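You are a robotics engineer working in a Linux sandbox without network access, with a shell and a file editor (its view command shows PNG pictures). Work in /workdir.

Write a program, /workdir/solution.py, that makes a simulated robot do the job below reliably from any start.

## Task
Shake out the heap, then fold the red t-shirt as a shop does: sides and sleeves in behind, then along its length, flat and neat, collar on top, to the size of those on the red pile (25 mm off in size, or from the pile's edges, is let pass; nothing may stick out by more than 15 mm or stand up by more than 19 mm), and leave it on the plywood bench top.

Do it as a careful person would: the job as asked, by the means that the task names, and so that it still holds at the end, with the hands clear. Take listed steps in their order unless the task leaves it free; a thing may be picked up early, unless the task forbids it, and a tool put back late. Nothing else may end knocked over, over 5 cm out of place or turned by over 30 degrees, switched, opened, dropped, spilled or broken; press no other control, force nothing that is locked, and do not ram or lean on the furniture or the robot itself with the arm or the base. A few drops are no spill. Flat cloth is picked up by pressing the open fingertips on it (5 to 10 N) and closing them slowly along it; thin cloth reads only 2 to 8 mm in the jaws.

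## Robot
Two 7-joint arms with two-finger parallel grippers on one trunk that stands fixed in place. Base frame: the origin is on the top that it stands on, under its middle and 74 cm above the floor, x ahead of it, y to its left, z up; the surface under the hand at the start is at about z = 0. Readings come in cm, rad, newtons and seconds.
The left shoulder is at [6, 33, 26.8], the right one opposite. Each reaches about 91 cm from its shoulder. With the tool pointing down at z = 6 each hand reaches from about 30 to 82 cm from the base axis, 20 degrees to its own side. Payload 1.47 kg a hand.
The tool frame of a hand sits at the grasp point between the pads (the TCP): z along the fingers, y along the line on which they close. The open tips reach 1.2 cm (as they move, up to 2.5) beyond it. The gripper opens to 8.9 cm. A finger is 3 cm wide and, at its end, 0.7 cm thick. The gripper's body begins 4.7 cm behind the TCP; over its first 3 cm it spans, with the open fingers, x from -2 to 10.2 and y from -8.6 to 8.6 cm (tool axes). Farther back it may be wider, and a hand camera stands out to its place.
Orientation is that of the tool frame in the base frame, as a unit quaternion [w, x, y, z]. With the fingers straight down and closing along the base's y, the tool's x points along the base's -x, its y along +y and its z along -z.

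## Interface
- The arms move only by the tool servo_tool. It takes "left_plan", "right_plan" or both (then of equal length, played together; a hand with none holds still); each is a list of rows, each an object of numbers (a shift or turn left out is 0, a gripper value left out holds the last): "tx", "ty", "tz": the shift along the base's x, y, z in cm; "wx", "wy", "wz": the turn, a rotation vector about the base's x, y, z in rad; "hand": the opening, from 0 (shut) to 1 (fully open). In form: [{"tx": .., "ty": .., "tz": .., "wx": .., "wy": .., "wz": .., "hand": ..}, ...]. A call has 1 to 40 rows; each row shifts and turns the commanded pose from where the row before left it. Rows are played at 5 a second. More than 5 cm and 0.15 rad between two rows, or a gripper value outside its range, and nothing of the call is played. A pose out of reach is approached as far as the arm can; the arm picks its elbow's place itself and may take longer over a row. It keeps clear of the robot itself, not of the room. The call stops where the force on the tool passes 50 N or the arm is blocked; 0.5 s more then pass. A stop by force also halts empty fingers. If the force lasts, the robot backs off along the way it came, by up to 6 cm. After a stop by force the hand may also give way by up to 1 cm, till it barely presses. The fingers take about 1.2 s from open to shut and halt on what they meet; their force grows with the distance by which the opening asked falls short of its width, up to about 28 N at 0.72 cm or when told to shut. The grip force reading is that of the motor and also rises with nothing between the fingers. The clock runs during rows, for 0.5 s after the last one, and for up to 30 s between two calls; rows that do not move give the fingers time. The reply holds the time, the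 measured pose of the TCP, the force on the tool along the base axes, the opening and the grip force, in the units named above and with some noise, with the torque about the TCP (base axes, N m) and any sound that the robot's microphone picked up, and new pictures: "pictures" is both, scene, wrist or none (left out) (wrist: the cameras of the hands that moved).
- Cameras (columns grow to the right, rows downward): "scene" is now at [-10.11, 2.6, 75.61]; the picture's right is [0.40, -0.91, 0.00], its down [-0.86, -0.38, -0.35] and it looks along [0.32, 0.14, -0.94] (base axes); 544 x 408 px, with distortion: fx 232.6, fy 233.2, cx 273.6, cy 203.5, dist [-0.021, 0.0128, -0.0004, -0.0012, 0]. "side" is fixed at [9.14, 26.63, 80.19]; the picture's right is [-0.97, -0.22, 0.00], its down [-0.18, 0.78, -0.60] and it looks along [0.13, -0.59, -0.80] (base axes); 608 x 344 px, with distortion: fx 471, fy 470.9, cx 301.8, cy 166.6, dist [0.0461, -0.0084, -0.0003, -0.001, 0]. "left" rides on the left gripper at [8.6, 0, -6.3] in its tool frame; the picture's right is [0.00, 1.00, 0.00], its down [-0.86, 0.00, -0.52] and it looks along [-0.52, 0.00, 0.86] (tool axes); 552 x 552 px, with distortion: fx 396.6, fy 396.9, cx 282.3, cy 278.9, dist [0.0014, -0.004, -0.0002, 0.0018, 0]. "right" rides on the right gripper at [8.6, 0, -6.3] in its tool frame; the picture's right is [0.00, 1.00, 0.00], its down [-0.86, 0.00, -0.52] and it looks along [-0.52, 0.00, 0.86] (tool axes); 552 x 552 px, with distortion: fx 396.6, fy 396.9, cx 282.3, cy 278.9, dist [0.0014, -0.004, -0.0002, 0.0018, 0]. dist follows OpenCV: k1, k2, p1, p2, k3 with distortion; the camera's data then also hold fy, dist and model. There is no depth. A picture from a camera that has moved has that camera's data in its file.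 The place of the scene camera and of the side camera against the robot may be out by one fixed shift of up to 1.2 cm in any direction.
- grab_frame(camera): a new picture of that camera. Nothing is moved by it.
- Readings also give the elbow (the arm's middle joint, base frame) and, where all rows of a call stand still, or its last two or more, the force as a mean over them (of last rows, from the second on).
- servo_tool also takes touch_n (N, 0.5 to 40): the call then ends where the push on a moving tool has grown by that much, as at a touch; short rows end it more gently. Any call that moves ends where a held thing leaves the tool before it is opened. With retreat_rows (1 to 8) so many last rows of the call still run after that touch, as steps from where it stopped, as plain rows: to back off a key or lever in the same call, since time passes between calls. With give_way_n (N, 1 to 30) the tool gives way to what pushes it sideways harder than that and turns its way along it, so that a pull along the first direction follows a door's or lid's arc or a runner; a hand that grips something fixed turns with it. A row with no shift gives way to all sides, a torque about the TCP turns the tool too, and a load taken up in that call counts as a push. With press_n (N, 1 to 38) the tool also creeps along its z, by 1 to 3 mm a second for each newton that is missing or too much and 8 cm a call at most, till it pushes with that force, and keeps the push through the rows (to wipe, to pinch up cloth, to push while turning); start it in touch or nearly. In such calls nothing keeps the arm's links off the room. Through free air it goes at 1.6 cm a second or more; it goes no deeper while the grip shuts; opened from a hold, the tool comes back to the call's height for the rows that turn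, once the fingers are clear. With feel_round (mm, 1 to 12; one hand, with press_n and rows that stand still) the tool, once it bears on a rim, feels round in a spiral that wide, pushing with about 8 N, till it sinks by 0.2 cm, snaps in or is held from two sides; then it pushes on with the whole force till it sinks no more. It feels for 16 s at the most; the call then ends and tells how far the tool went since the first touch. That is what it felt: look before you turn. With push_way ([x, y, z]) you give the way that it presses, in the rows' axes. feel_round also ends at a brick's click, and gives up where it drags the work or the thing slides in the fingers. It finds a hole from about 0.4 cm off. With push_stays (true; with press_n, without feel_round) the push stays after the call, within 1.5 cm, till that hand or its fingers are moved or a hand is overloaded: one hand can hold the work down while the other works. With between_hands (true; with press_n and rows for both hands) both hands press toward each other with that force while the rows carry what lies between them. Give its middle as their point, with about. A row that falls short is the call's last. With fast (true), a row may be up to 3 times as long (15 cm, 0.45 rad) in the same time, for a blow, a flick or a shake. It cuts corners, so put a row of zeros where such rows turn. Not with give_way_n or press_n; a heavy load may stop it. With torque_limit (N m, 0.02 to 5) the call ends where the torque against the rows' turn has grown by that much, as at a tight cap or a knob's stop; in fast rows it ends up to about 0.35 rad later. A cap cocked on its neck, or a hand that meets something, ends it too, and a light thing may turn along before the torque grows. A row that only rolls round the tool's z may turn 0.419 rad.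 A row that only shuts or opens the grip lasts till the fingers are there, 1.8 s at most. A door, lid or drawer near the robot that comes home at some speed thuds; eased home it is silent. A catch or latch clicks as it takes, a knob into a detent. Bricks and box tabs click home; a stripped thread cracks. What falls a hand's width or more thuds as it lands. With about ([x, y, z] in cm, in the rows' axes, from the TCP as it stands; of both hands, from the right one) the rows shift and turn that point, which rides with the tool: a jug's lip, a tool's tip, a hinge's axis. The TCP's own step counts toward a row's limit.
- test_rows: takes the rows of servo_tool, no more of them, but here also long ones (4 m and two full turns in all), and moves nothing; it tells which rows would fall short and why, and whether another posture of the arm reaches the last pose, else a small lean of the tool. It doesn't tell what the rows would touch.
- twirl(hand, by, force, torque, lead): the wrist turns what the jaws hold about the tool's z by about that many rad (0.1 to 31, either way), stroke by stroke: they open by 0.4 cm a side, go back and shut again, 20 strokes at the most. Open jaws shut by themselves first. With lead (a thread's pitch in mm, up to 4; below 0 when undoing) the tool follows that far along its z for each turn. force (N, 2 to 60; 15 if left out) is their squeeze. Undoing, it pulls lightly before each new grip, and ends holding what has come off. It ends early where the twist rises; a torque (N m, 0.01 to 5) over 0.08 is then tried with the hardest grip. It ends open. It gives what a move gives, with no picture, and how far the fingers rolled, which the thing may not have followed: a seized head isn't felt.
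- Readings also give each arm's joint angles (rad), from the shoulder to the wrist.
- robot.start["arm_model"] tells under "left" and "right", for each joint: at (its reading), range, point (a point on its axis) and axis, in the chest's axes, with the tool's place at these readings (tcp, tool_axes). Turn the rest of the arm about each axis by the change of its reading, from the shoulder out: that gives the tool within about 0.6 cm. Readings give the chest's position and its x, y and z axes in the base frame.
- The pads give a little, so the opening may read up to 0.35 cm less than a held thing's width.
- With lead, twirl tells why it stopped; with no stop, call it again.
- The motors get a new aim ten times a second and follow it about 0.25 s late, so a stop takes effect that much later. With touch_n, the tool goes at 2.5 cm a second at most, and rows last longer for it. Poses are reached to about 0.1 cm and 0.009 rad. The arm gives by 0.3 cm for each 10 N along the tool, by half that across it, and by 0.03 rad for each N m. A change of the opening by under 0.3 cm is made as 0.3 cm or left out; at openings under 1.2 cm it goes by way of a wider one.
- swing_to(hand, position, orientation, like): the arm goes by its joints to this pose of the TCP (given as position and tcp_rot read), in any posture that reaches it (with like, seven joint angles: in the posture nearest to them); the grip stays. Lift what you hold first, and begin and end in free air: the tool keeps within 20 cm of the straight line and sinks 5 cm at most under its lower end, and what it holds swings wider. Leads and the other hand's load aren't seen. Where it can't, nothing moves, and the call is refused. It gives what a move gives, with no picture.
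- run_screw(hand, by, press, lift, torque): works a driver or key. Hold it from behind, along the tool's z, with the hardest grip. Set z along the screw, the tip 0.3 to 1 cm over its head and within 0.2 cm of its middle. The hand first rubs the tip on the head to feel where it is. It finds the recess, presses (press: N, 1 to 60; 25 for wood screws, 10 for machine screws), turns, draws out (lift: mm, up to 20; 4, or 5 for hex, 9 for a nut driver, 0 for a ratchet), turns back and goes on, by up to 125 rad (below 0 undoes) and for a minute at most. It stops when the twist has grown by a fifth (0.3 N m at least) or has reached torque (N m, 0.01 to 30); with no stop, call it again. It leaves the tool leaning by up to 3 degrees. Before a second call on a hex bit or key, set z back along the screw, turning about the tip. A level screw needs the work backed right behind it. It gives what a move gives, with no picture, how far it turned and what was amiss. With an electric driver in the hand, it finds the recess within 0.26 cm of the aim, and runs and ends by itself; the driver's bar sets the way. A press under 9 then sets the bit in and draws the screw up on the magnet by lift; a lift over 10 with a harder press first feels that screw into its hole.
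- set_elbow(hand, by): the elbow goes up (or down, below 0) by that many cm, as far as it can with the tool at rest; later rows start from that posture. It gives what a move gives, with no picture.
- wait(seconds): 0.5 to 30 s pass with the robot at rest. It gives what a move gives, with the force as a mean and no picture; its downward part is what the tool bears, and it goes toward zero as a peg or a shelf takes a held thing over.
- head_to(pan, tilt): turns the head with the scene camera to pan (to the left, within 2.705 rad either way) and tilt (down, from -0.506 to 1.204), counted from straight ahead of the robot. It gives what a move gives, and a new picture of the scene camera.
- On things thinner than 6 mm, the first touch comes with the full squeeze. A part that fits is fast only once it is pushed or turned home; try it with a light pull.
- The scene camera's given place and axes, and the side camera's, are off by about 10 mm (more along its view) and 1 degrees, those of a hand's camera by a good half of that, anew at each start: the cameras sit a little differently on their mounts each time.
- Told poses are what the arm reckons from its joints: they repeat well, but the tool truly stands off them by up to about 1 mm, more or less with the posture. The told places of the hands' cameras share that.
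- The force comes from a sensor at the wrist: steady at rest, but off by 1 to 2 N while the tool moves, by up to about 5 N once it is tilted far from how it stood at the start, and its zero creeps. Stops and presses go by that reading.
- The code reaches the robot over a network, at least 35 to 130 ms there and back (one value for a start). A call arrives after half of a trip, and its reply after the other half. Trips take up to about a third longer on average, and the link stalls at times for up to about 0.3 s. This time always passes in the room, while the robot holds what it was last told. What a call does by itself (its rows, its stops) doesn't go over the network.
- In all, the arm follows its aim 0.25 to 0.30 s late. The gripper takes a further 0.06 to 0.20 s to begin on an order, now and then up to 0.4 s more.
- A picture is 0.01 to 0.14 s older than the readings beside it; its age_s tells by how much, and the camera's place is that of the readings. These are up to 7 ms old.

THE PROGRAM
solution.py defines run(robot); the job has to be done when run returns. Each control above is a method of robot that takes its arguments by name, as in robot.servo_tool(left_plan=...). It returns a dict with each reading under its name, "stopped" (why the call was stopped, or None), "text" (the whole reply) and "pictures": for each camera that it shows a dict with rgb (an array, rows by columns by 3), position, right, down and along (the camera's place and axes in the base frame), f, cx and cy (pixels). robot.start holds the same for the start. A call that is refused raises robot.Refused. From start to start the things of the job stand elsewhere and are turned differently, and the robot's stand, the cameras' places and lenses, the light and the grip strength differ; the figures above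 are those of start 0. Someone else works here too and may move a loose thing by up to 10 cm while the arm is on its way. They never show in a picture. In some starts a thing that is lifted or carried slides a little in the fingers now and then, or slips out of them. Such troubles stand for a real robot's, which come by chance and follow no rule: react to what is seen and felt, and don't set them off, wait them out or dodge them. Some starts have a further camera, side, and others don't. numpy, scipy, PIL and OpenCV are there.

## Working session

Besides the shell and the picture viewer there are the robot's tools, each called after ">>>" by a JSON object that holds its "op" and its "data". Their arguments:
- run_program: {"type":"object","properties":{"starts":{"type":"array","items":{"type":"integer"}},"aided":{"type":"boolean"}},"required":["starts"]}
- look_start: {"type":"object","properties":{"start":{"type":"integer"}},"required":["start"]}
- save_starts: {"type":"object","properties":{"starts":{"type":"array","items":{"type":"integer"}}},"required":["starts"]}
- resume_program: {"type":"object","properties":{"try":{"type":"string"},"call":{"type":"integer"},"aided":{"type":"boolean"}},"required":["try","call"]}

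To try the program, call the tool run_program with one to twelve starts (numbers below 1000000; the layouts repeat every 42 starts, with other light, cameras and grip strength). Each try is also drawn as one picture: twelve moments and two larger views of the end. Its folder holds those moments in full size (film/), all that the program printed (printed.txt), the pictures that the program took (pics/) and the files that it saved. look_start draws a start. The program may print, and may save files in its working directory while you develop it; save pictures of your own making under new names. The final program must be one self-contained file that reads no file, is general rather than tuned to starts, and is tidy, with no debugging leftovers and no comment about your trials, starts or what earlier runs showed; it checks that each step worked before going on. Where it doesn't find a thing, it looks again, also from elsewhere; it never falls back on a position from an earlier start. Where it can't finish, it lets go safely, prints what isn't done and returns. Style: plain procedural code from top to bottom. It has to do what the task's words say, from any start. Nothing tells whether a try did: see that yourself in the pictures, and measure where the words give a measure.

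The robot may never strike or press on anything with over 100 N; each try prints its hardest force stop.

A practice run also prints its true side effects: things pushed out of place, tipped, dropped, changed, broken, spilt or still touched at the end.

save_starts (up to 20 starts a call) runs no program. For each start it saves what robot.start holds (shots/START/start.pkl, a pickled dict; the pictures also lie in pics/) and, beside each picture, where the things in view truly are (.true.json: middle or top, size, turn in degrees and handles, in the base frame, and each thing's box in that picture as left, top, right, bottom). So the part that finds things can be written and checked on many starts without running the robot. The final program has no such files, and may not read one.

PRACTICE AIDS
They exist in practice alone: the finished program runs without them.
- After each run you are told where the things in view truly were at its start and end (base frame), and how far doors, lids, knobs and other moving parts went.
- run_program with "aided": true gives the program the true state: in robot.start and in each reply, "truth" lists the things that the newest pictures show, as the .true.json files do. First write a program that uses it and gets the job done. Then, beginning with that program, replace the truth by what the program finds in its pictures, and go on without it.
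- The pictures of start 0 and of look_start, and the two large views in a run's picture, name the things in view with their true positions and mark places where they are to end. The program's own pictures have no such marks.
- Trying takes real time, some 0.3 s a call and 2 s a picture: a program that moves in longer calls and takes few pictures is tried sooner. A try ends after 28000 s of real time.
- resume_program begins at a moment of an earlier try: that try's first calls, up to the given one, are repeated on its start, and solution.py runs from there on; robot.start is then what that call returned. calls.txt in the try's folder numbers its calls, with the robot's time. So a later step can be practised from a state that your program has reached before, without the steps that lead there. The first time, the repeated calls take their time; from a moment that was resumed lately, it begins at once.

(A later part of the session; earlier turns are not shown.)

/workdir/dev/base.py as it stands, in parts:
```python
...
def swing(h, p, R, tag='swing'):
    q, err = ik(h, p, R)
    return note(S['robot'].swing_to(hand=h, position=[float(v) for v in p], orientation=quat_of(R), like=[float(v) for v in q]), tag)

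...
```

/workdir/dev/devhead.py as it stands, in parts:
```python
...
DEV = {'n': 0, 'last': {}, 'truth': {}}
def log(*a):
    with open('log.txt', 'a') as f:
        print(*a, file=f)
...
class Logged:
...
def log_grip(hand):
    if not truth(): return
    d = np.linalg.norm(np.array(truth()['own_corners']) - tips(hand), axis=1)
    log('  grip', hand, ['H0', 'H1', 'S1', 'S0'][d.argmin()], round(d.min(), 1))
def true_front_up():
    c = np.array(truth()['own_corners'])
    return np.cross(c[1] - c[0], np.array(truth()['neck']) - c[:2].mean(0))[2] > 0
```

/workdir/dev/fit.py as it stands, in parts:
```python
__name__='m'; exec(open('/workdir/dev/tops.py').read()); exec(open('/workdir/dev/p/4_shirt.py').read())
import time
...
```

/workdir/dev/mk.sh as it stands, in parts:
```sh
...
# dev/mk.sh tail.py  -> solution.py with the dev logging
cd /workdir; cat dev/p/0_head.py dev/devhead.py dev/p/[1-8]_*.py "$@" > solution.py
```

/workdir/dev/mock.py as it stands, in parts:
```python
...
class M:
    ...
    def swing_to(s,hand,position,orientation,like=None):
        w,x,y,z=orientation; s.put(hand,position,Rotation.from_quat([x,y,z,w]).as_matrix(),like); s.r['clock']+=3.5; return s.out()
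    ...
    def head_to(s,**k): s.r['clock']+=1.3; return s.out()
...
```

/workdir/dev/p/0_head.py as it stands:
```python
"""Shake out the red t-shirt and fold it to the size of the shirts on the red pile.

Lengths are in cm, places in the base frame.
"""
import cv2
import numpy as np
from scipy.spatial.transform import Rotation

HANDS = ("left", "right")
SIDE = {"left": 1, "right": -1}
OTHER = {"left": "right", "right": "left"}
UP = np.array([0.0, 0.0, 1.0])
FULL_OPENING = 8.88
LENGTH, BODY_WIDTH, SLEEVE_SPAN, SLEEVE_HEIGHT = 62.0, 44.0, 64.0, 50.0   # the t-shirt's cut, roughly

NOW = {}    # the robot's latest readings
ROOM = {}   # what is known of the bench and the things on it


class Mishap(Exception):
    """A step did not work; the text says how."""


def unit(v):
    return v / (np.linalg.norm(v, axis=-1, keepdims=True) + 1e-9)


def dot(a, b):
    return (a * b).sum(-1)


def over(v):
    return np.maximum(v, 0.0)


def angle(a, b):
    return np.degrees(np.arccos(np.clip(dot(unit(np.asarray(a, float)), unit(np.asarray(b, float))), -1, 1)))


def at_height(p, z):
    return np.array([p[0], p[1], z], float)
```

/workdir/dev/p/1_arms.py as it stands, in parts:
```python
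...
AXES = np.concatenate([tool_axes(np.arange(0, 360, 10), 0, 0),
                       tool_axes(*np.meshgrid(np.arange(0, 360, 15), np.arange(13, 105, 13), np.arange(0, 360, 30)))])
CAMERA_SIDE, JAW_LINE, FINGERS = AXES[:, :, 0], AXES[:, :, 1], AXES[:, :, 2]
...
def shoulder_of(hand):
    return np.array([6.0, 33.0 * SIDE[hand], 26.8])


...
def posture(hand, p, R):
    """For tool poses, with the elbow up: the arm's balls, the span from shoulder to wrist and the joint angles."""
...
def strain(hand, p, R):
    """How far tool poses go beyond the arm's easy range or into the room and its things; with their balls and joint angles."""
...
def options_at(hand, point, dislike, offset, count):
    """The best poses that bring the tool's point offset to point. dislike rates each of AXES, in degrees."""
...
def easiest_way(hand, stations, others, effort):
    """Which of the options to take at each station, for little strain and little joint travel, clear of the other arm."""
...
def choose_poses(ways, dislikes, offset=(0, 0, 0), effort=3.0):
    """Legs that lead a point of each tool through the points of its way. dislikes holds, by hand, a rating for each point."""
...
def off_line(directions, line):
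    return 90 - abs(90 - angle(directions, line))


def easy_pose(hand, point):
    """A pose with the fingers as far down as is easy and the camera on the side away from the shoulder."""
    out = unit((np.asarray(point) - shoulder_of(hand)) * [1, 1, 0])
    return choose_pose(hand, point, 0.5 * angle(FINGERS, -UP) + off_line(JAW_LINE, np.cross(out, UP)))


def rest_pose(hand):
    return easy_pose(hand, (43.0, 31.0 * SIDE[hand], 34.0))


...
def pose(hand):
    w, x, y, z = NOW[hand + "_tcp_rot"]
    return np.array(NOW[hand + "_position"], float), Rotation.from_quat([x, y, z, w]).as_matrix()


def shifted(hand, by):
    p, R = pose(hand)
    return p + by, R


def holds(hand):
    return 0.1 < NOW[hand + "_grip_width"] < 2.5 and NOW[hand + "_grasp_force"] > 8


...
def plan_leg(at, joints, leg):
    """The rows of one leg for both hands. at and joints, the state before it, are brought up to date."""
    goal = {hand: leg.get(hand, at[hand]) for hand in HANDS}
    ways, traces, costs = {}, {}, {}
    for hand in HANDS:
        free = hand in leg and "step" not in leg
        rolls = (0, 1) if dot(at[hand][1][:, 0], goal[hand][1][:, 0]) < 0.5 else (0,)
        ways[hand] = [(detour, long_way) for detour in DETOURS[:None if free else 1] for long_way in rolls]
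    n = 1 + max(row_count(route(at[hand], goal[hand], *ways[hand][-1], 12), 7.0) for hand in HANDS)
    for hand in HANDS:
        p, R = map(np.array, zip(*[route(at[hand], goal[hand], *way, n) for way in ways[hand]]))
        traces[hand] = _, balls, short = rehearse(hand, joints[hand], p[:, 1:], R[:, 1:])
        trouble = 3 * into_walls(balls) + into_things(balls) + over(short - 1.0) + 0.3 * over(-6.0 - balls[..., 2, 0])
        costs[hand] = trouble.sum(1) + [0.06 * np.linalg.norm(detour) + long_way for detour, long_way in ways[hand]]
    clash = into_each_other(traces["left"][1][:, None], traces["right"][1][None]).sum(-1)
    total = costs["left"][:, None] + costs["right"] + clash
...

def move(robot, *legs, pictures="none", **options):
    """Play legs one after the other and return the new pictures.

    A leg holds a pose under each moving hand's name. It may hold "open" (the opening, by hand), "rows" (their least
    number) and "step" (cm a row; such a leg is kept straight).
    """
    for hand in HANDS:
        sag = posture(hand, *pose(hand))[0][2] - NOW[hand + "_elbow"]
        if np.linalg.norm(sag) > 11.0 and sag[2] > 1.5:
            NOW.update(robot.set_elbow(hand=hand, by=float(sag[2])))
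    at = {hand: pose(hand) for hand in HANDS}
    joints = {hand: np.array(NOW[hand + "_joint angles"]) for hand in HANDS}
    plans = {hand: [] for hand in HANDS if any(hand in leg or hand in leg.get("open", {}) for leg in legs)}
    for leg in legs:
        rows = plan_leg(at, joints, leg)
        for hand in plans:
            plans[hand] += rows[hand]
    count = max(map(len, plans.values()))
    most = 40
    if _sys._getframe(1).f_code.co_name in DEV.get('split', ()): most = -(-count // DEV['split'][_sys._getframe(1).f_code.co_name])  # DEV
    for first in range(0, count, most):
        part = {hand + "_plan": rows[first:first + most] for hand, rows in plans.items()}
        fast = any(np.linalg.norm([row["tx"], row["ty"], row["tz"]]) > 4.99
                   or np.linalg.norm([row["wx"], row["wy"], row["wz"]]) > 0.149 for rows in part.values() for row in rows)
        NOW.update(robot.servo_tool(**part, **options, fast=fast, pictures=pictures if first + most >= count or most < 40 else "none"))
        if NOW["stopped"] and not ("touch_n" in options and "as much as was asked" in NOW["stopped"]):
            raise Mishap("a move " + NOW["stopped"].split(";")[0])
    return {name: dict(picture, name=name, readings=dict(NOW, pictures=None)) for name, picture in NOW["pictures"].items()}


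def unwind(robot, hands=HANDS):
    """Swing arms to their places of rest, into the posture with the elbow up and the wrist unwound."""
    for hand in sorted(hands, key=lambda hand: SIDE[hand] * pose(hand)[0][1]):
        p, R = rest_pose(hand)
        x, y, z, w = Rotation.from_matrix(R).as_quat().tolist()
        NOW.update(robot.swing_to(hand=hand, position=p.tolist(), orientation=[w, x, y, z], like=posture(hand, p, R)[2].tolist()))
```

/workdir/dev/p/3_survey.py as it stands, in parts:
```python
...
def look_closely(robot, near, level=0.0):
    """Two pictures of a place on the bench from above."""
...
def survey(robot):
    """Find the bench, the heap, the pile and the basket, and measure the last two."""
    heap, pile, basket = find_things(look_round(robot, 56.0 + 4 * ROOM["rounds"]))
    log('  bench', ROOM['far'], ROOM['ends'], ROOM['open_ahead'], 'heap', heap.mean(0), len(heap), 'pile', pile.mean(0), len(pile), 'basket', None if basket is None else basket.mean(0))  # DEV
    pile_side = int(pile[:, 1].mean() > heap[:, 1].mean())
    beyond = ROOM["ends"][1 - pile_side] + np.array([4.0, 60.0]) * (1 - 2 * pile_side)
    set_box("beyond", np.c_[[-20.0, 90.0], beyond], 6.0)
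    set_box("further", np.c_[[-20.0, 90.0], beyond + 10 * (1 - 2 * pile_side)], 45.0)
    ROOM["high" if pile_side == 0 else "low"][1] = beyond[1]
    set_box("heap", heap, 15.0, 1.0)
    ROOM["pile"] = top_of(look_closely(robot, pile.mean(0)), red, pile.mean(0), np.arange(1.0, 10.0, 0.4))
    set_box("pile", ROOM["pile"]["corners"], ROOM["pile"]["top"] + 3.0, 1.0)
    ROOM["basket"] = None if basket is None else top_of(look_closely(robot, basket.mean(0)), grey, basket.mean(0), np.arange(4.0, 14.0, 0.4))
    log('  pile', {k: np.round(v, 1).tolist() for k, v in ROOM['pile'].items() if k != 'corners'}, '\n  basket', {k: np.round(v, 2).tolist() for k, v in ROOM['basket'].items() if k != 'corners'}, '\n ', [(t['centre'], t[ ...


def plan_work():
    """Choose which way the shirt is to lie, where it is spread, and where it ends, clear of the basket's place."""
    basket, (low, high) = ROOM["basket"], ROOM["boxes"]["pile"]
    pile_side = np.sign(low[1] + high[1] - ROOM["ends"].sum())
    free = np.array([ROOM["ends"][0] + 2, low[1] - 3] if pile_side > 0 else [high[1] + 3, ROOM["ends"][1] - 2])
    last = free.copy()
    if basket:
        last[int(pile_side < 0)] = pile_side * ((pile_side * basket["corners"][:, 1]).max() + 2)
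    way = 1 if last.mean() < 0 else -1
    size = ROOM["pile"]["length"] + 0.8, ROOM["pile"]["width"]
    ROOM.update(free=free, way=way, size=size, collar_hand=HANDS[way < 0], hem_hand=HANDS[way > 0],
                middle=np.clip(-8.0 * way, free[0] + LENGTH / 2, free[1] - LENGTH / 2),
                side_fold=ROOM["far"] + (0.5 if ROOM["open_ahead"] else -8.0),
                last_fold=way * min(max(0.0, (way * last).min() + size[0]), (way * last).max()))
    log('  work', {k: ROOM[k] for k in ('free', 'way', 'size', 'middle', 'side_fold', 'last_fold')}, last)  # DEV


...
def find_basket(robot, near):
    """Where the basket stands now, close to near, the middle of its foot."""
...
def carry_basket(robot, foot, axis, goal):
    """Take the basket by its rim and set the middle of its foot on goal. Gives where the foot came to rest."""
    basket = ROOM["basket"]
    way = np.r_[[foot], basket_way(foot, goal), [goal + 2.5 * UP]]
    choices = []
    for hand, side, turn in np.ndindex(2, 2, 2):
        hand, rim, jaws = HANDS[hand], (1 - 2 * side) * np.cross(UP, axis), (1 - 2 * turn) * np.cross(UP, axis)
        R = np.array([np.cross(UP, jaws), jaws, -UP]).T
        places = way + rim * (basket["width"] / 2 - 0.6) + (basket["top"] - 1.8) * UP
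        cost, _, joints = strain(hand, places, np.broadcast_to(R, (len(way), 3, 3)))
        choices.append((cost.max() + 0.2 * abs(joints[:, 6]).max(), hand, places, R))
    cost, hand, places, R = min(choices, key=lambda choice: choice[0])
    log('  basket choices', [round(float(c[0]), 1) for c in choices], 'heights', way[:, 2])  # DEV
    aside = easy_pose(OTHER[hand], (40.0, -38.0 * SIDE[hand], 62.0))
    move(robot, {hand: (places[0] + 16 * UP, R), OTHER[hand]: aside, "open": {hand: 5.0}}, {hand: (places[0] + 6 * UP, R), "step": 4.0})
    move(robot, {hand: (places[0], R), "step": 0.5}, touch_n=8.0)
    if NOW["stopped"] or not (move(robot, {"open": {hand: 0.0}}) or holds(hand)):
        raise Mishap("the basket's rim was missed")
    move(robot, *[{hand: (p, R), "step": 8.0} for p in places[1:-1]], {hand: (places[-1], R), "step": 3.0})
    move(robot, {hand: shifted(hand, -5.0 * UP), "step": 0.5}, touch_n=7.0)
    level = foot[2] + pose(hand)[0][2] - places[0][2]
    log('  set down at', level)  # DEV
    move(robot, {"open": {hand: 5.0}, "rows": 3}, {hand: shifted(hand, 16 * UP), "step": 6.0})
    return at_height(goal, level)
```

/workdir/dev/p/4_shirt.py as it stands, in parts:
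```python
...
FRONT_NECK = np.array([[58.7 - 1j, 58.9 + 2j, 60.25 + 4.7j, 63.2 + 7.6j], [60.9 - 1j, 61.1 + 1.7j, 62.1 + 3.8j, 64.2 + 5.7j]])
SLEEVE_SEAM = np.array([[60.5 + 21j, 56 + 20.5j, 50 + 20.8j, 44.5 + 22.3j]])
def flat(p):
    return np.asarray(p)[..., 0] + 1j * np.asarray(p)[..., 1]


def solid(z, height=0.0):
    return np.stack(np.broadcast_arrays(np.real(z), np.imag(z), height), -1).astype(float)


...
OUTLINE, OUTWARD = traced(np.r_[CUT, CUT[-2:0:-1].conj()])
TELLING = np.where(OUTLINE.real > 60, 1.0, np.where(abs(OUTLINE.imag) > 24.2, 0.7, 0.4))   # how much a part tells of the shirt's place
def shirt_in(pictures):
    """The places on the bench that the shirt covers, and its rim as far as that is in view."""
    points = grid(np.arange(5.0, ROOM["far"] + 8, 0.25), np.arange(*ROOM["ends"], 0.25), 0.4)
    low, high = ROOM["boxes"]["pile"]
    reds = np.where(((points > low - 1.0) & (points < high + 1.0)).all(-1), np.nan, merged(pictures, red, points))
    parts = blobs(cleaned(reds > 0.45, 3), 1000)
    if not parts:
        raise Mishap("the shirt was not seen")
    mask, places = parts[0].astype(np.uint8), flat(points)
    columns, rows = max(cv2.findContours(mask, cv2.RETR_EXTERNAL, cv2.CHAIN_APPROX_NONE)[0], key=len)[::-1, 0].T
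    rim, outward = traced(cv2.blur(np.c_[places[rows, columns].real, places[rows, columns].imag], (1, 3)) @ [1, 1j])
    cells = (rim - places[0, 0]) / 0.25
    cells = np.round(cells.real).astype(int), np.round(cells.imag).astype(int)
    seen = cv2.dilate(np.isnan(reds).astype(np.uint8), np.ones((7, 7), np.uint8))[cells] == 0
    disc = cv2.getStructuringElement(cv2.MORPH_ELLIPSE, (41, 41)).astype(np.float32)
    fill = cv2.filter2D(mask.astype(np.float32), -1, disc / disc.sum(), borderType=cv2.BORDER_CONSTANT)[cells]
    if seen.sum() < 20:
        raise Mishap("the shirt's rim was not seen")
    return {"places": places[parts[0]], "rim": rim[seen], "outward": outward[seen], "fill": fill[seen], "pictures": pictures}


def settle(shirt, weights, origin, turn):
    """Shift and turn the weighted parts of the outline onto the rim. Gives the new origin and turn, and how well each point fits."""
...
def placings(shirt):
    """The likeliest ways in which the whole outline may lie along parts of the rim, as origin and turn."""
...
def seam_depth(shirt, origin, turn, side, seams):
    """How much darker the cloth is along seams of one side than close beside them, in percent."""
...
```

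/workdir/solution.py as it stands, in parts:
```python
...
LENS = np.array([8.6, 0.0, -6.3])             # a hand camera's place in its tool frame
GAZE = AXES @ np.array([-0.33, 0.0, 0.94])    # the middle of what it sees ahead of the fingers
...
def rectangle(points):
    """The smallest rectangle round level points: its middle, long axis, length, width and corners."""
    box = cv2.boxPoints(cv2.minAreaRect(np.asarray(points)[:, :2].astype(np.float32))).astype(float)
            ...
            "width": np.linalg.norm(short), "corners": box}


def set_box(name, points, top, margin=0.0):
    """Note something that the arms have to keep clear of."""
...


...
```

```bash
cd /workdir; rm dev/p/4_cloth.py; cat >> dev/p/4_shirt.py <<'E'


def read_cut(shirt):
    """How the shirt lies, if one of its shoulders lies open: that side, and origin and turn of the shoulder and of the hem corner."""
    finds = []
    for start in placings(shirt):
        origin, turn, whole = settle(shirt, TELLING, *start)
        for side in (1, -1):
            across = side * OUTLINE.imag
            *upper, fits = settle(shirt, TELLING * (across > -7) * (OUTLINE.real > 30), origin, turn)
            if fits[(across > 0) & (OUTLINE.real > 60)].mean() > 0.75:
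                seam = seam_depth(shirt, *upper, side, SLEEVE_SEAM)
                finds.append((whole @ TELLING + 3 * min(seam, 6.0) - 2 * (1j * side * turn).real, side, upper, seam))
    log('  cuts', [(round(f[0]), round(float(f[3]), 1)) for f in sorted(finds, key=lambda f: -f[0])[:4]])  # DEV
    if not finds or max(find[0] for find in finds) < 68:
        return None
    _, side, upper, _ = max(finds, key=lambda find: find[0])
    corner = (side * OUTLINE.imag > 9) & (OUTLINE.real < 20)
    *lower, fits = settle(shirt, 1.0 * corner, *settle(shirt, 1.0 * corner, *upper)[:2])
    hem_open = fits[corner].mean() > 0.85 and abs(np.angle(lower[1] / upper[1])) < 0.25
    log('  cut', side, np.round(upper[0], 1), np.degrees(np.angle(upper[1])).round(1), 'hem', fits[corner].mean().round(2), np.round((lower[0] + lower[1] * 24j * side - upper[0]) / upper[1], 1), np.degrees(np.angle(lower[1] / upper[1])).round(1), 'neck', round(float(seam_depth(shirt, *upper, side, FRONT_NECK)), 1), 'true front', true_front_up())  # DEV
    return {"side": side, "upper": upper, "lower": lower if hem_open else None, "front_up": seam_depth(shirt, *upper, side, FRONT_NECK) > 1.2}


def on_shirt(cut, part, up, across):
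    """The place on the bench of a point on the open side of the shirt."""
    origin, turn = cut[part]
    return origin + turn * (up + 1j * cut["side"] * across)


def corner_of(shirt, way):
    """The corner of the lying shirt that is farthest along way, the sharper the better, and the direction from it inward."""
    tip = shirt["rim"][((shirt["rim"] / way).real * abs(way) - 14 * shirt["fill"]).argmax()]
    inward = shirt["places"][abs(shirt["places"] - tip) < 6.0].mean() - tip
    return tip, inward / abs(inward)


def far_edge(shirt, cut):
    """The folded edge across from the open side: its place by the hem, its direction toward the collar, and how crooked it is."""
    origin, turn = cut["upper"]
    rim, outward = (shirt["rim"] - origin) / turn, shirt["outward"] / turn
    edge = rim[(cut["side"] * rim.imag < -7) & (cut["side"] * outward.imag < -0.5) & (rim.real > 3) & (rim.real < 62)]
    if len(edge) < 35:
        return None
    slope, offset = np.polyfit(edge.real, edge.imag, 1)
    crooked = abs(edge.imag - offset - slope * edge.real).max()
    log('  far edge', len(edge), round(offset, 1), round(offset + 65 * slope, 1), 'crooked', round(crooked, 1))  # DEV
    return {"origin": origin + 1j * offset * turn, "along": turn * np.exp(1j * slope), "crooked": crooked, "off_middle": abs(offset + 65 * slope)}
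E
cat > dev/p/5_cloth.py <<'E'


# ---------------------------------------------------------------- handling cloth

TIPS = np.array([0.0, 0.0, 2.4])   # where the fingers end, in the tool frame
AHEAD, LEFT = np.eye(3)[:2]


def tips(hand):
    p, R = pose(hand)
    return p + R @ TIPS


def holding(fingers=-UP, weight=0.3, jaws=None):
    """A rating of AXES for a hand that holds cloth: fingers and jaw line about as given, the camera not beneath the fingers."""
    return weight * angle(FINGERS, fingers) + 40 * over(-CAMERA_SIDE[:, 2]) + (0 if jaws is None else 0.8 * off_line(JAW_LINE, solid(jaws)))


def lead(keys, step):
    """Legs of one row each that lead the fingertips through keys. A key holds a point by hand, and may hold a rating of AXES."""
    hands = [hand for hand in HANDS if hand in keys[0]]
    ways, dislikes = {hand: [tips(hand)] for hand in hands}, {hand: [] for hand in hands}
    for key in keys:
        count = int(max(np.linalg.norm(key[hand] - ways[hand][-1]) for hand in hands) / key.get("step", step)) + 1
        for hand in hands:
            ways[hand] += list(np.linspace(ways[hand][-1], key[hand], count + 1)[1:])
            dislikes[hand] += [key.get("rating", holding())] * count
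    return [dict(leg, step=14.0) for leg in choose_poses({hand: ways[hand][1:] for hand in hands}, dislikes, TIPS, 120.0)]


def release(away=None):
    """Legs that open both hands and draw them off the cloth. away gives, by hand, the direction to the cloth's edge."""
    aside = {hand: solid(away[hand] if away else 0j) for hand in HANDS if tips(hand)[2] < 15}
    return [dict({hand: shifted(hand, 1.7 * aside[hand]) for hand in aside}, open=dict.fromkeys(HANDS, 3.5), rows=3, step=4.0),
            dict({hand: shifted(hand, 2.0 * aside[hand] + 6 * UP - 3 * pose(hand)[1][:, 2]) for hand in aside}, step=4.0)]


def look_down(robot, near, first=()):
    """Two pictures from above of the bench round near. The legs first are played beforehand."""
    eyes, dislikes = {}, {}
    for hand in HANDS:
        y = SIDE[hand] * np.clip(SIDE[hand] * near.imag + 16.0, 5.0, 52.0)
        eyes[hand] = [np.array([np.clip(near.real - 3.5, 34.0, 42.0), y, 67.0])]
        gaze = np.array([near.real - 2.0, 0.8 * y + 0.2 * near.imag, 0.0]) - eyes[hand][0]
        dislikes[hand] = [3 * angle(GAZE, gaze) + 1.2 * angle(CAMERA_SIDE * [1, 1, 0], AHEAD)]
    return list(move(robot, *first, *choose_poses(eyes, dislikes, LENS), pictures="wrist").values())


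def look_at(robot, hand, near, first):
    """One hand's picture from above of the bench round near. The legs first are played beforehand."""
    eye = solid(near + 8.0 + 9j * SIDE[hand], 54.0)
    dislike = 2 * angle(GAZE, solid(near + 4.0) - eye) + 0.3 * off_line(JAW_LINE, LEFT)
    other = next((leg[OTHER[hand]] for leg in first[::-1] if OTHER[hand] in leg), pose(OTHER[hand]))
    station = options_at(hand, eye, dislike, LENS, 300)
    pick = easiest_way(hand, [station], [posture(OTHER[hand], *other)[0]], 3.0)[0]
    return [move(robot, *first, {hand: (station["p"][pick], station["R"][pick])}, pictures="wrist")[hand]]


def find_shirt(robot, near, away=None):
    """Let go of the shirt and look at it, round near at first and then from elsewhere, until most of its rim is seen."""
    pictures, shirt = look_down(robot, near, release(away)), None
    for place in (28 + 1j * ROOM["middle"], 45 + 1j * (ROOM["middle"] + 30), 45 + 1j * (ROOM["middle"] - 30), None):
        shirt = shirt_in(pictures)
        if place is None or shirt and shirt["seen"] > 0.8:
            break
        pictures += look_down(robot, shirt["places"].mean() if shirt and len(pictures) == 2 else place)
    if not shirt:
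        raise Mishap("the shirt was not seen")
    return shirt


def pinch(robot, grips, opening=4.5, give=False):
    """Pick up cloth from the bench. grips gives, by hand, the place and the direction in which the jaws close.

    With give, each hand first slides that way by half the opening, so that the cloth beyond is not drawn out of place.
    """
    upright = 0.6 * angle(FINGERS, -UP) + 2000 * abs(JAW_LINE[:, 2]) + 200 * over(-0.3 - CAMERA_SIDE[:, 2])
    ways = {hand: [solid(place, 0.7)] for hand, (place, _) in grips.items()}
    dislikes = {hand: [upright + 1.5 * off_line(JAW_LINE, solid(jaws))] for hand, (_, jaws) in grips.items()}
    poses = {hand: (p + 1.5 * np.clip(4 * R[2, 0], -1, 1) * R[:, 0], R) for hand, (p, R) in choose_poses(ways, dislikes, TIPS)[0].items()}
    move(robot, dict({hand: (p + 9 * UP, R) for hand, (p, R) in poses.items()}, open=dict.fromkeys(grips, opening)),
         dict({hand: (p + 2 * UP, R) for hand, (p, R) in poses.items()}, step=4.0), dict(poses, step=2.0))
    if any(np.linalg.norm(pose(hand)[0] - p) > 1.5 for hand, (p, _) in poses.items()):
        raise Mishap("a hand did not get down to the shirt")
    slide = {hand: shifted(hand, solid(jaws * opening / 2)) for hand, (_, jaws) in grips.items()}
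    move(robot, {"rows": 2}, *[dict(slide, rows=2, step=4.0)] * give, {"open": dict.fromkeys(grips, 0.0)}, {}, press_n=7.0, push_way=[0, 0, -1], pictures=DEV.get('pics', 'none'))
    loose = [hand for hand in grips if holds(hand) and NOW[hand + "_grasp_force"] < 9]
    if loose:
        move(robot, {"open": dict.fromkeys(loose, 1.3)}, {"open": dict.fromkeys(loose, 0.0)})
    if not all(map(holds, grips)):
        raise Mishap("the fingers did not catch the shirt")


def across_corner(tip, inward):
    return tip + 2.8 * inward, 1j * inward


# ---------------------------------------------------------------- shaking out

def pick_up(robot, shirt):
    """Take a part of the heap that sticks out far and that a hand gets at easily. Gives that hand."""
    choices = []
    for turn in np.radians(np.arange(0, 360, 20)):
        tip, inward = corner_of(shirt, np.exp(1j * turn))
        bulk = (abs(shirt["places"] - tip) < 7.0).sum() / 16 + sum(over(40 - 6 * abs(tip - missed)) for missed in ROOM["missed"])
        for hand in HANDS:
            point = solid(tip + 3.0 * inward, 3.0)
            cost = strain(hand, *easy_pose(hand, point))[0] + 0.2 * over(25 - point[0])
            choices.append((bulk + 10 * cost + 0.2 * np.linalg.norm(point - shoulder_of(hand)), hand, tip, inward))
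    _, hand, tip, inward = min(choices, key=lambda choice: choice[0])
    ROOM["missed"].append(tip)
    pinch(robot, {hand: across_corner(tip, inward)}, 6.0)
    return hand


def take_lowest(robot, holder):
    """Let the shirt hang from one hand, trail its lowest end onto the bench and take that with the other hand.

    Gives about how much cloth there is between the hands.
    """
    hand, side = OTHER[holder], SIDE[holder]
    end = ROOM["far"] + 2.0 if ROOM["open_ahead"] else min(56.0, ROOM["far"] - 9.0)
    end += 1j * np.clip(25.0 * side, *ROOM["free"] + [6, -5])
    start = 27.0 + 1j * np.clip(end.imag - 42.0 * side, -20.0, 20.0)
    travel, height = end - start, 84.0 - abs(end - start)
    way = [solid(0.5 * (flat(tips(holder)) + start), max(45.0, tips(holder)[2])), solid(start, 84.0), solid(start, 82.0),
           solid(start + 0.7 * travel, 82.0 - 0.62 * abs(travel)), solid(end, height - 3)]
    aside = solid(45.0 + 1j * (start.imag - 34.0 * side), 40.0)
    first = [{"open": {hand: 3.5}, "rows": 3 if holds(hand) else 1}] + lead([{holder: point, hand: aside} for point in way], 8.0)
    for tries_left in (2, 1, 0):
        shirt = shirt_in(look_at(robot, hand, start + 10 * travel / abs(travel), first))
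        if not shirt:
            raise Mishap("the shirt's end was not seen")
        tip, inward = corner_of(shirt, -travel)
        log('  corner', np.round(tip, 1))  # DEV
        try:
            pinch(robot, {hand: across_corner(tip, inward)})
            log_grip(hand)  # DEV
            return abs(end - tip) + height - 3
        except Mishap:
            if not tries_left:
                raise
            first = [{"open": {hand: 3.5}, "rows": 3}, {hand: shifted(hand, 9 * UP), "step": 4.5}]


def level(span, place, height, **more):
    """A key with both hands level, span apart."""
    return dict({hand: solid(place + 0.5j * SIDE[hand] * span, height) for hand in HANDS}, **more)


def shake(robot, span, place, height):
    """Raise the shirt in both hands, span apart at first, draw it taut and shake it. Gives the length of the held edge."""
    move(robot, *lead([level(span, place, height), level(span + 16, place, height, step=99.0)], 8.0)[:-1])
    apart = {hand: shifted(hand, min(14.0, 41.0 - span / 2) * SIDE[hand] * LEFT) for hand in HANDS}
    move(robot, dict(apart, step=0.5), touch_n=3.0, pictures='scene')
    length = np.linalg.norm(tips("left") - tips("right"))
    log('  length', round(length, 1))  # DEV
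    jerks = [dict({hand: shifted(hand, -by * SIDE[hand] * LEFT + dz * UP) for hand in HANDS}, step=14.0) for by, dz in ((4, -10), (1, 0))]
    move(robot, *jerks * 2, {})
    if not all(map(holds, HANDS)):
        raise Mishap("the shirt slipped while it was shaken")
    return length


def lay(robot, span, y, depth, end, jaws=None, first=()):
    """Lay the shirt, which hangs by depth from both hands, away from the robot, so that the hands come down at x = end."""
    near = max(NEAREST, end - depth)
    laid = end - near + (2.5 if jaws == 1j else 0.0)
    forward = holding(0.7 * AHEAD - UP, 0.6, jaws)
    keys = [level(span, x + 1j * y, z, rating=holding(jaws=jaws)) for x, z in (*first, (near + 4, depth + 2), (near, laid))]
    for t, h in ((0.33, 0.755), (0.6, 0.53), (0.845, 0.27), (0.96, 0.08), (1.0, 0.0)):
        keys.append(level(span, near + t * (end - near) + 1j * y, 1.7 + h * (laid - 1.7), rating=forward if t > 0.5 else holding(jaws=jaws)))
    move(robot, *lead(keys, 7.0), pictures=DEV.get('pics', 'none'))


def shake_out(robot, shirt, cut):
    """Get the shirt into the hands by its two farthest ends, shake it and lay it down. Gives where it lies."""
    if cut:
        holder = ROOM["collar_hand"]
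        sleeve = on_shirt(cut, "upper", 50.0, 37.0)
        pinch(robot, {holder: across_corner(*corner_of(shirt, sleeve - on_shirt(cut, "upper", 46.0, 20.0)))})
    elif rectangle(solid(shirt["places"]))["length"] > 55 and len(ROOM["missed"]) < 2:
        holder = ROOM["hem_hand"]
        ROOM["missed"].append(corner_of(shirt, -1.0)[0])
        pinch(robot, {holder: across_corner(*corner_of(shirt, -1.0))})
    else:
        holder = OTHER[pick_up(robot, shirt)]
        take_lowest(robot, OTHER[holder])
    log_grip(holder)  # DEV
    ROOM["missed"].clear()
    span = np.clip(take_lowest(robot, holder) - 16.0, 40.0, 60.0)
    y = np.clip(0.0, *ROOM["free"] + [38, -38])
    span = shake(robot, span, 42.0 + 1j * y, 58.0)
    lay(robot, span - 1.5, y, 37.0, min(60.0, ROOM["side_fold"] - 3.0), first=[(28.0, 52.0)])
    return 43.0 + 1j * y


# ---------------------------------------------------------------- folding

def turn_over(robot, shirt, cut):
    """Lift the shirt by the line of its open side's fold and lay it on its other face, with that side folded in on top.

    Gives the directions in which the hands are to let go.
    """
    hem, collar, way, line = ROOM["hem_hand"], ROOM["collar_hand"], ROOM["way"], ROOM["size"][1] / 2
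    end, y = ROOM["side_fold"] - 2.0, ROOM["middle"] - way
    along, inward = cut["upper"][1], -1j * cut["side"] * cut["upper"][1]
    lengthwise = DEV['var']['jaws'] == 'y'
    if lengthwise:
        grips = {collar: (on_shirt(cut, "upper", 61.9, line + 1.5), -along)}
    else:
        grips = {collar: (on_shirt(cut, "upper", 63.0, line + 2.25), inward)}
    if not cut["lower"]:
        tip, toward = corner_of(shirt, -along - 0.5 * inward)
        pinch(robot, {collar: (on_shirt(cut, "upper", 63.0, line), inward), hem: across_corner(tip, toward)})
        log_grip(hem)  # DEV
        span = shake(robot, min(abs(flat(tips(hem) - tips(collar))), 60.0) - 2.0, 36.0 + 1j * y, 62.0)
        lay(robot, span - 1.5, y, 50.0, end, first=[(27.0, 59.0)])
        return None
    if lengthwise:
        grips[hem] = on_shirt(cut, "lower", 2.5, line + 1.5), cut["lower"][1]
    else:
        grips[hem] = on_shirt(cut, "lower", 1.9, line + 2.25), inward
    pinch(robot, grips, give=True)
    span = abs(flat(tips(hem) - tips(collar))) + DEV['var']['stretch']
    lay(robot, span, y, 51.0, end, 1j if lengthwise else 1.0, first=[(29.0, 25.0), (27.0, 59.0)])
    return {hand: 1j * SIDE[hand] if lengthwise else 1.0 for hand in HANDS}


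def fold_near_side(robot, shirt, cut, edge):
    """Turn the open side and its sleeve over onto the back. Gives the directions in which the hands are to let go."""
    hem, collar, opening = ROOM["hem_hand"], ROOM["collar_hand"], DEV['var']['opening']
    along, inward = edge["along"], -1j * cut["side"] * edge["along"]
    places = (shirt["places"] - edge["origin"]) / along
    ups, outs = places.real, cut["side"] * places.imag
    tip = (outs + 0.45 * ups - 100 * (ups < 30)).argmax()
    lane = abs(ups - ups[tip] + 2.2) < 0.8
    grips = {hem: (on_shirt(cut, "lower", 1.9, 23.9 - opening / 2), inward),
             collar: (shirt["places"][lane][outs[lane].argmax()] + (opening / 2 + 0.4) * inward, inward)}
    pinch(robot, grips, opening, give=True)
    drawn = -over(edge["origin"].real + 2.0 - ROOM["far"])
    starts = {hand: flat(tips(hand)) + drawn for hand in HANDS}
    flaps = {hand: ((edge["origin"] - flat(tips(hand))) / inward).real - ROOM["size"][1] - 0.5 for hand in HANDS}
    log('  flaps', flaps, 'sleeve', round(ups[tip], 1), round(outs[tip], 1))  # DEV
    keys = []
    for t, h in ((0, 0), (0.25, 0.5), (0.7, 0.75), (1.2, 0.7), (1.65, 0.45), (1.9, 0.2), (2, 0)):
        spread = 0.25j * t * DEV['var']['stretch']
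        keys.append({hand: solid(starts[hand] + t * flaps[hand] * inward + spread * SIDE[hand], 1.5 + DEV['var']['arc'] * h * flaps[hand]) for hand in HANDS})
    move(robot, *lead([dict(key, rating=holding(-UP, 0.6, inward)) for key in keys], 4.9), pictures=DEV.get('pics', 'none'))
    return dict.fromkeys(HANDS, inward)


def fold_length(robot, shirt):
    """Take the strip by its shoulders, draw it into place and turn its upper part over onto the lower.

    Gives the middle of the folded shirt and the directions in which the hands are to let go.
    """
    strip, way, opening = rectangle(solid(shirt["places"])), ROOM["way"], 5.0
    along, middle = flat(strip["axis"]) * np.sign(strip["axis"][1] * way), flat(strip["middle"])
    places = (shirt["places"] - middle) / along
    grips = {}
    for hand, side in ((ROOM["collar_hand"], way), (ROOM["hem_hand"], -way)):
        lane = side * (strip["width"] / 2 - DEV['var']['inset'])
        top = places.real[abs(places.imag - lane) < 0.7].max()
        grips[hand] = middle + along * (top - opening / 2 - 0.3 + 1j * lane), -along
    pinch(robot, grips, opening, give=True)
    held = np.mean([flat(tips(hand)) for hand in HANDS])
    arm = ROOM["size"][0] + 0.3 - (strip["length"] / 2 - ((held - middle) / along).real)
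    drag = max(1.5, way * (ROOM["last_fold"] - held.imag) + arm)
    reach = min(arm, (way * ROOM["free"]).max() - way * held.imag - drag + arm - 2.0)
    rise = np.sqrt(arm ** 2 - reach ** 2)
    peak = max(DEV['var']['peak'], rise)
    log('  strip', round(strip['length'], 1), round(strip['width'], 1), 'arm', round(arm, 1), 'drag', round(drag, 1), 'rise', round(rise, 1))  # DEV
    steps = [(min(arm - drag + 2, reach), 1 + 0.5 * rise), (reach, 1 + rise), (reach, 1 + rise), (0.8 * reach, max(rise, min(peak, 11.0))), (0.3 * reach, max(peak, 8.0)),
             (-0.3 * arm, peak), (-0.7 * arm, 0.7 * peak), (-0.93 * arm, 0.3 * peak), (-arm, 0.0)]
    keys = [{hand: solid(flat(tips(hand)) + (drag - arm + t) * along, 2.0 + h) for hand in HANDS} for t, h in steps]
    move(robot, *lead([dict(key, rating=holding(-UP, 0.4, along)) for key in keys], 5.5), pictures=DEV.get('pics', 'none'))
    return held + (drag - arm - ROOM["size"][0] / 2) * along, dict.fromkeys(HANDS, -along)
E
python3 - <<'E'
import re
def sub(f,a,b):
    s=open(f).read(); assert a in s,(f,a); open(f,'w').write(s.replace(a,b))
P='/workdir/dev/p/'
sub(P+'0_head.py',"LENGTH, BODY_WIDTH, SLEEVE_SPAN, SLEEVE_HEIGHT = 62.0, 44.0, 64.0, 50.0   # the t-shirt's cut, roughly","LENGTH = 68.7    # of the t-shirt\nNEAREST = 19.0   # how close to the trunk the hands can hold it up")
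sub(P+'1_arms.py',"np.arange(13, 105, 13)","np.r_[20, 13:105:13]")
sub(P+'1_arms.py','NOW[hand + "_grasp_force"] > 8','NOW[hand + "_grasp_force"] > 2')
sub(P+'1_arms.py','''    for hand in HANDS:
        sag =''','''    for hand in HANDS:
        if abs(NOW[hand + "_joint angles"][2]) > 1.5 and pose(hand)[0][2] > 20 and not holds(hand):
            swing(robot, hand, *pose(hand))
        sag =''')
s=open(P+'1_arms.py').read()
s=s[:s.index('def unwind')].rstrip()+'\n'
s=s.replace('def move(robot, *legs','''def swing(robot, hand, p, R):
    """Swing an arm to a pose, into the posture with the elbow up and the wrist unwound."""
    x, y, z, w = Rotation.from_matrix(R).as_quat().tolist()
    NOW.update(robot.swing_to(hand=hand, position=p.tolist(), orientation=[w, x, y, z], like=posture(hand, p, R)[2].tolist()))


def move(robot, *legs''')
open(P+'1_arms.py','w').write(s)
sub(P+'4_shirt.py','''    if not parts:
        raise Mishap("the shirt was not seen")
''','''    if not parts:
        return None
''')
sub(P+'4_shirt.py','''    if seen.sum() < 20:
        raise Mishap("the shirt's rim was not seen")
    return {"places": places[parts[0]], "rim": rim[seen], "outward": outward[seen], "fill": fill[seen], "pictures": pictures}''',
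'''    if seen.sum() < 20:
        return None
    return {"places": places[parts[0]], "rim": rim[seen], "outward": outward[seen], "fill": fill[seen], "seen": seen.mean(), "pictures": pictures}''')
sub(P+'4_shirt.py','"""The places on the bench that the shirt covers, and its rim as far as that is in view."""','"""The places on the bench that the shirt covers, and its rim as far as that is in view; None if it is not seen."""')
sub(P+'3_survey.py','''    size = ROOM["pile"]["length"] + 0.8, ROOM["pile"]["width"]''','''    size = ROOM["pile"]["length"] + 1.5, ROOM["pile"]["width"] + 0.2''')
sub(P+'3_survey.py','''middle=np.clip(-8.0 * way, free[0] + LENGTH / 2, free[1] - LENGTH / 2),
                side_fold=ROOM["far"] + (0.5 if ROOM["open_ahead"] else -8.0),
                last_fold=way * min(max(0.0, (way * last).min() + size[0]), (way * last).max()))''','''middle=np.clip(-11.0 * way, free[0] + LENGTH / 2, free[1] - LENGTH / 2),
                side_fold=ROOM["far"] + 1.5 if ROOM["open_ahead"] else min(ROOM["far"] - 5.5, 65.5),
                last_fold=way * min(max(-4.0, (way * last).min() + size[0]), (way * last).max()))''')
sub(P+'3_survey.py','''    move(robot, {hand: (places[0] + 16 * UP, R), OTHER[hand]: aside, "open": {hand: 5.0}}, {hand: (places[0] + 6 * UP, R), "step": 4.0})
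''','''    move(robot, {hand: (places[0] + 18 * UP, R), OTHER[hand]: aside, "open": {hand: 5.0}})
    move(robot, {hand: (places[0] + 6 * UP, R), "step": 4.0})
''')
sub(P+'3_survey.py','''    level = foot[2] + pose(hand)[0][2] - places[0][2]
    log('  set down at', level)  # DEV
    move(robot, {"open": {hand: 5.0}, "rows": 3}, {hand: shifted(hand, 16 * UP), "step": 6.0})
    return at_height(goal, level)''','''    foot = foot + pose(hand)[0] - places[0]
    log('  set down at', foot)  # DEV
    move(robot, {"open": {hand: 5.0}, "rows": 3}, {hand: shifted(hand, 16 * UP), "step": 6.0})
    return foot


def move_basket(robot, near, goal):
    """Bring the basket from about near to goal. Gives where it was taken up, and where it stands."""
    origin = None
    for _ in range(5):
        try:
            near, axis = find_basket(robot, near)
            if np.linalg.norm((near - goal)[:2]) < 3.0:
                return near if origin is None else origin, near
            if origin is None or np.linalg.norm((near - origin)[:2]) < 12.0:
                origin = near
            near = carry_basket(robot, near, axis, goal)
        except Mishap as mishap:
            print("Trying again:", mishap)
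            log('MISHAP', mishap)  # DEV
            hand = min(HANDS, key=lambda hand: tips(hand)[2])
            if holds(hand):
                move(robot, {hand: shifted(hand, -12.0 * UP), "step": 0.5}, touch_n=7.0)
            if tips(hand)[2] < 25 and np.linalg.norm((tips(hand) - near)[:2]) > 22:
                near = at_height(tips(hand), 0.0)
            move(robot, *release())
    raise Mishap("the basket could not be moved")''')
sub(P+'3_survey.py','''    set_box("heap", heap, 15.0, 1.0)
''','''    set_box("heap", heap, 15.0, 1.0)
    ROOM["heap"] = flat(heap.mean(0))
''')
E
cat > dev/x_full.py <<'E'


def run(robot):
    robot = Logged(robot)
    NOW.update(robot.start)
    rng = np.random.default_rng(int(robot.start['pictures']['scene']['rgb'].sum()))
    DEV['var'] = dict(jaws=str(rng.choice(['x', 'y'])), stretch=float(rng.choice([0.5, 1.5])), opening=float(rng.choice([3.6, 4.5])), arc=float(rng.choice([0.6, 1.0])),
                      inset=float(rng.choice([2.3, 3.5])), peak=float(rng.choice([4, 9, 16])))
    DEV['split'] = dict(fold_near_side=2, fold_length=3)
    log(DEV['var'])
    ROOM.update(arms=robot.start["arm_model"], rounds=0, missed=[], low=np.array([-20., -60, -0.5]), high=np.array([66., 51, 200]), boxes={'pole': (np.array([-12., -4, 0]), np.array([6., 4, 80]))})
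    for hand in sorted(HANDS, key=lambda hand: SIDE[hand] * pose(hand)[0][1]):
        swing(robot, hand, *rest_pose(hand))
    survey(robot)
    plan_work()
    basket, pile = ROOM['basket'], ROOM['pile']
    home, parked = move_basket(robot, basket['middle'], at_height(pile['middle'], pile['top'] + 1.0))
    set_box('basket', basket['corners'] + (parked - basket['middle'])[:2], parked[2] + basket['top'])
    NOW.update(robot.head_to(pan=np.radians(0.4 * ROOM['middle']), tilt=0.8))
    del ROOM['boxes']['heap']
    DEV['pics'] = 'both'
    t0, r0 = NOW['clock'], _time.time()
    near, away, lays = ROOM['heap'], None, 0
    spread = ROOM['side_fold'] - 22.0 + 1j * ROOM['middle']
    for _ in range(40):
        try:
            shirt, by_line, away = find_shirt(robot, near, away), away is not None, None
            if _time.time() - r0 > DEV.get('cap', 3900): break
            cut = read_cut(shirt)
            if not cut or cut['upper'][1].imag * ROOM['way'] < 0.2:
                near = shake_out(robot, shirt, cut)
                continue
            near, edge = spread, far_edge(shirt, cut)
            if not (by_line and cut['lower'] and edge and not cut['front_up'] and (edge['crooked'] < 1.6 and abs(edge['off_middle'] - 14.2) < 3 or lays > 3)):
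                away = turn_over(robot, shirt, cut); lays += 1
                DEV['var']['jaws'] = str(rng.choice(['x', 'y'])); log(DEV['var'])
                continue
            shirt = find_shirt(robot, spread + 4, fold_near_side(robot, shirt, cut, edge))
            near, away = fold_length(robot, shirt)
            shirt = find_shirt(robot, near, away)
            log('  package', {k: np.round(v, 1) for k, v in rectangle(solid(shirt['places'])).items() if k != 'corners'})
            look_closely(robot, solid(near))
            move_basket(robot, parked, home)
            break
        except Mishap as mishap:
            log('MISHAP', mishap)
            away = None
            high = [hand for hand in HANDS if holds(hand) and tips(hand)[2] > 25]
            if high:
                try: move(robot, *lead([{hand: solid(45 + 1j * (ROOM['middle'] + 16 * SIDE[hand]), 14 if hand in high else 40) for hand in HANDS}], 8.0))
                except Mishap as mishap: log('MISHAP', mishap)
                near = 40 + 1j * ROOM['middle']
E
cat dev/patch_survey.py; sed -i 's/^def true_front_up():/def true_front_up():\n    if not truth(): return None/' dev/devhead.py; dev/mk.sh dev/x_full.py; python3 -c "import ast;ast.parse(open('solution.py').read())"
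```

```text
def _rect(t,top):
    c=np.array(t['centre'][:2]); a=np.radians(t['yaw']); u=np.array([np.cos(a),np.sin(a)]); v=np.array([-u[1],u[0]])
    P=np.array([c+i*t['size'][0]/2*u+j*t['size'][1]/2*v for i in(-1,1) for j in(-1,1)])
    return dict(rectangle(P),top=top)
_b=_rect(truth_of:=next(t for k,t in ROBOT.th.items() if k.startswith('washing')),8.5) if any(k.startswith('washing') for k in ROBOT.th) else _rect({'centre':[40,22,0],'yaw':5,'size':[30,23]},8.5)
_p=_rect(next(t for k,t in ROBOT.th.items() if k.startswith('folded')),4.7)
def find_things(pictures):
    b=ROBOT.bench; ROOM.update(far=b[0]+39,ends=np.array([b[1]-69,b[1]+69]),open_ahead=ROBOT.B)
    ROOM["low"][1], ROOM["high"][1] = ROOM['ends']; ROOM["high"][0] = ROOM['far'] + (40 if ROBOT.B else -0.5)
    c=np.array(ROBOT.th['red t-shirt']['centre'])
    return np.array([c+[-12,-12,0],c+[12,12,0]]),np.c_[_p['corners'],[0]*4],np.c_[_b['corners'],[0]*4]
def top_of(pictures,quality,near,heights):
    if quality is red: return _p
    if len(heights)>1: return _b
    d=_p['middle']-_b['middle']; return dict(_b,middle=_p['middle'],corners=_b['corners']+d[:2],top=13.2)
```

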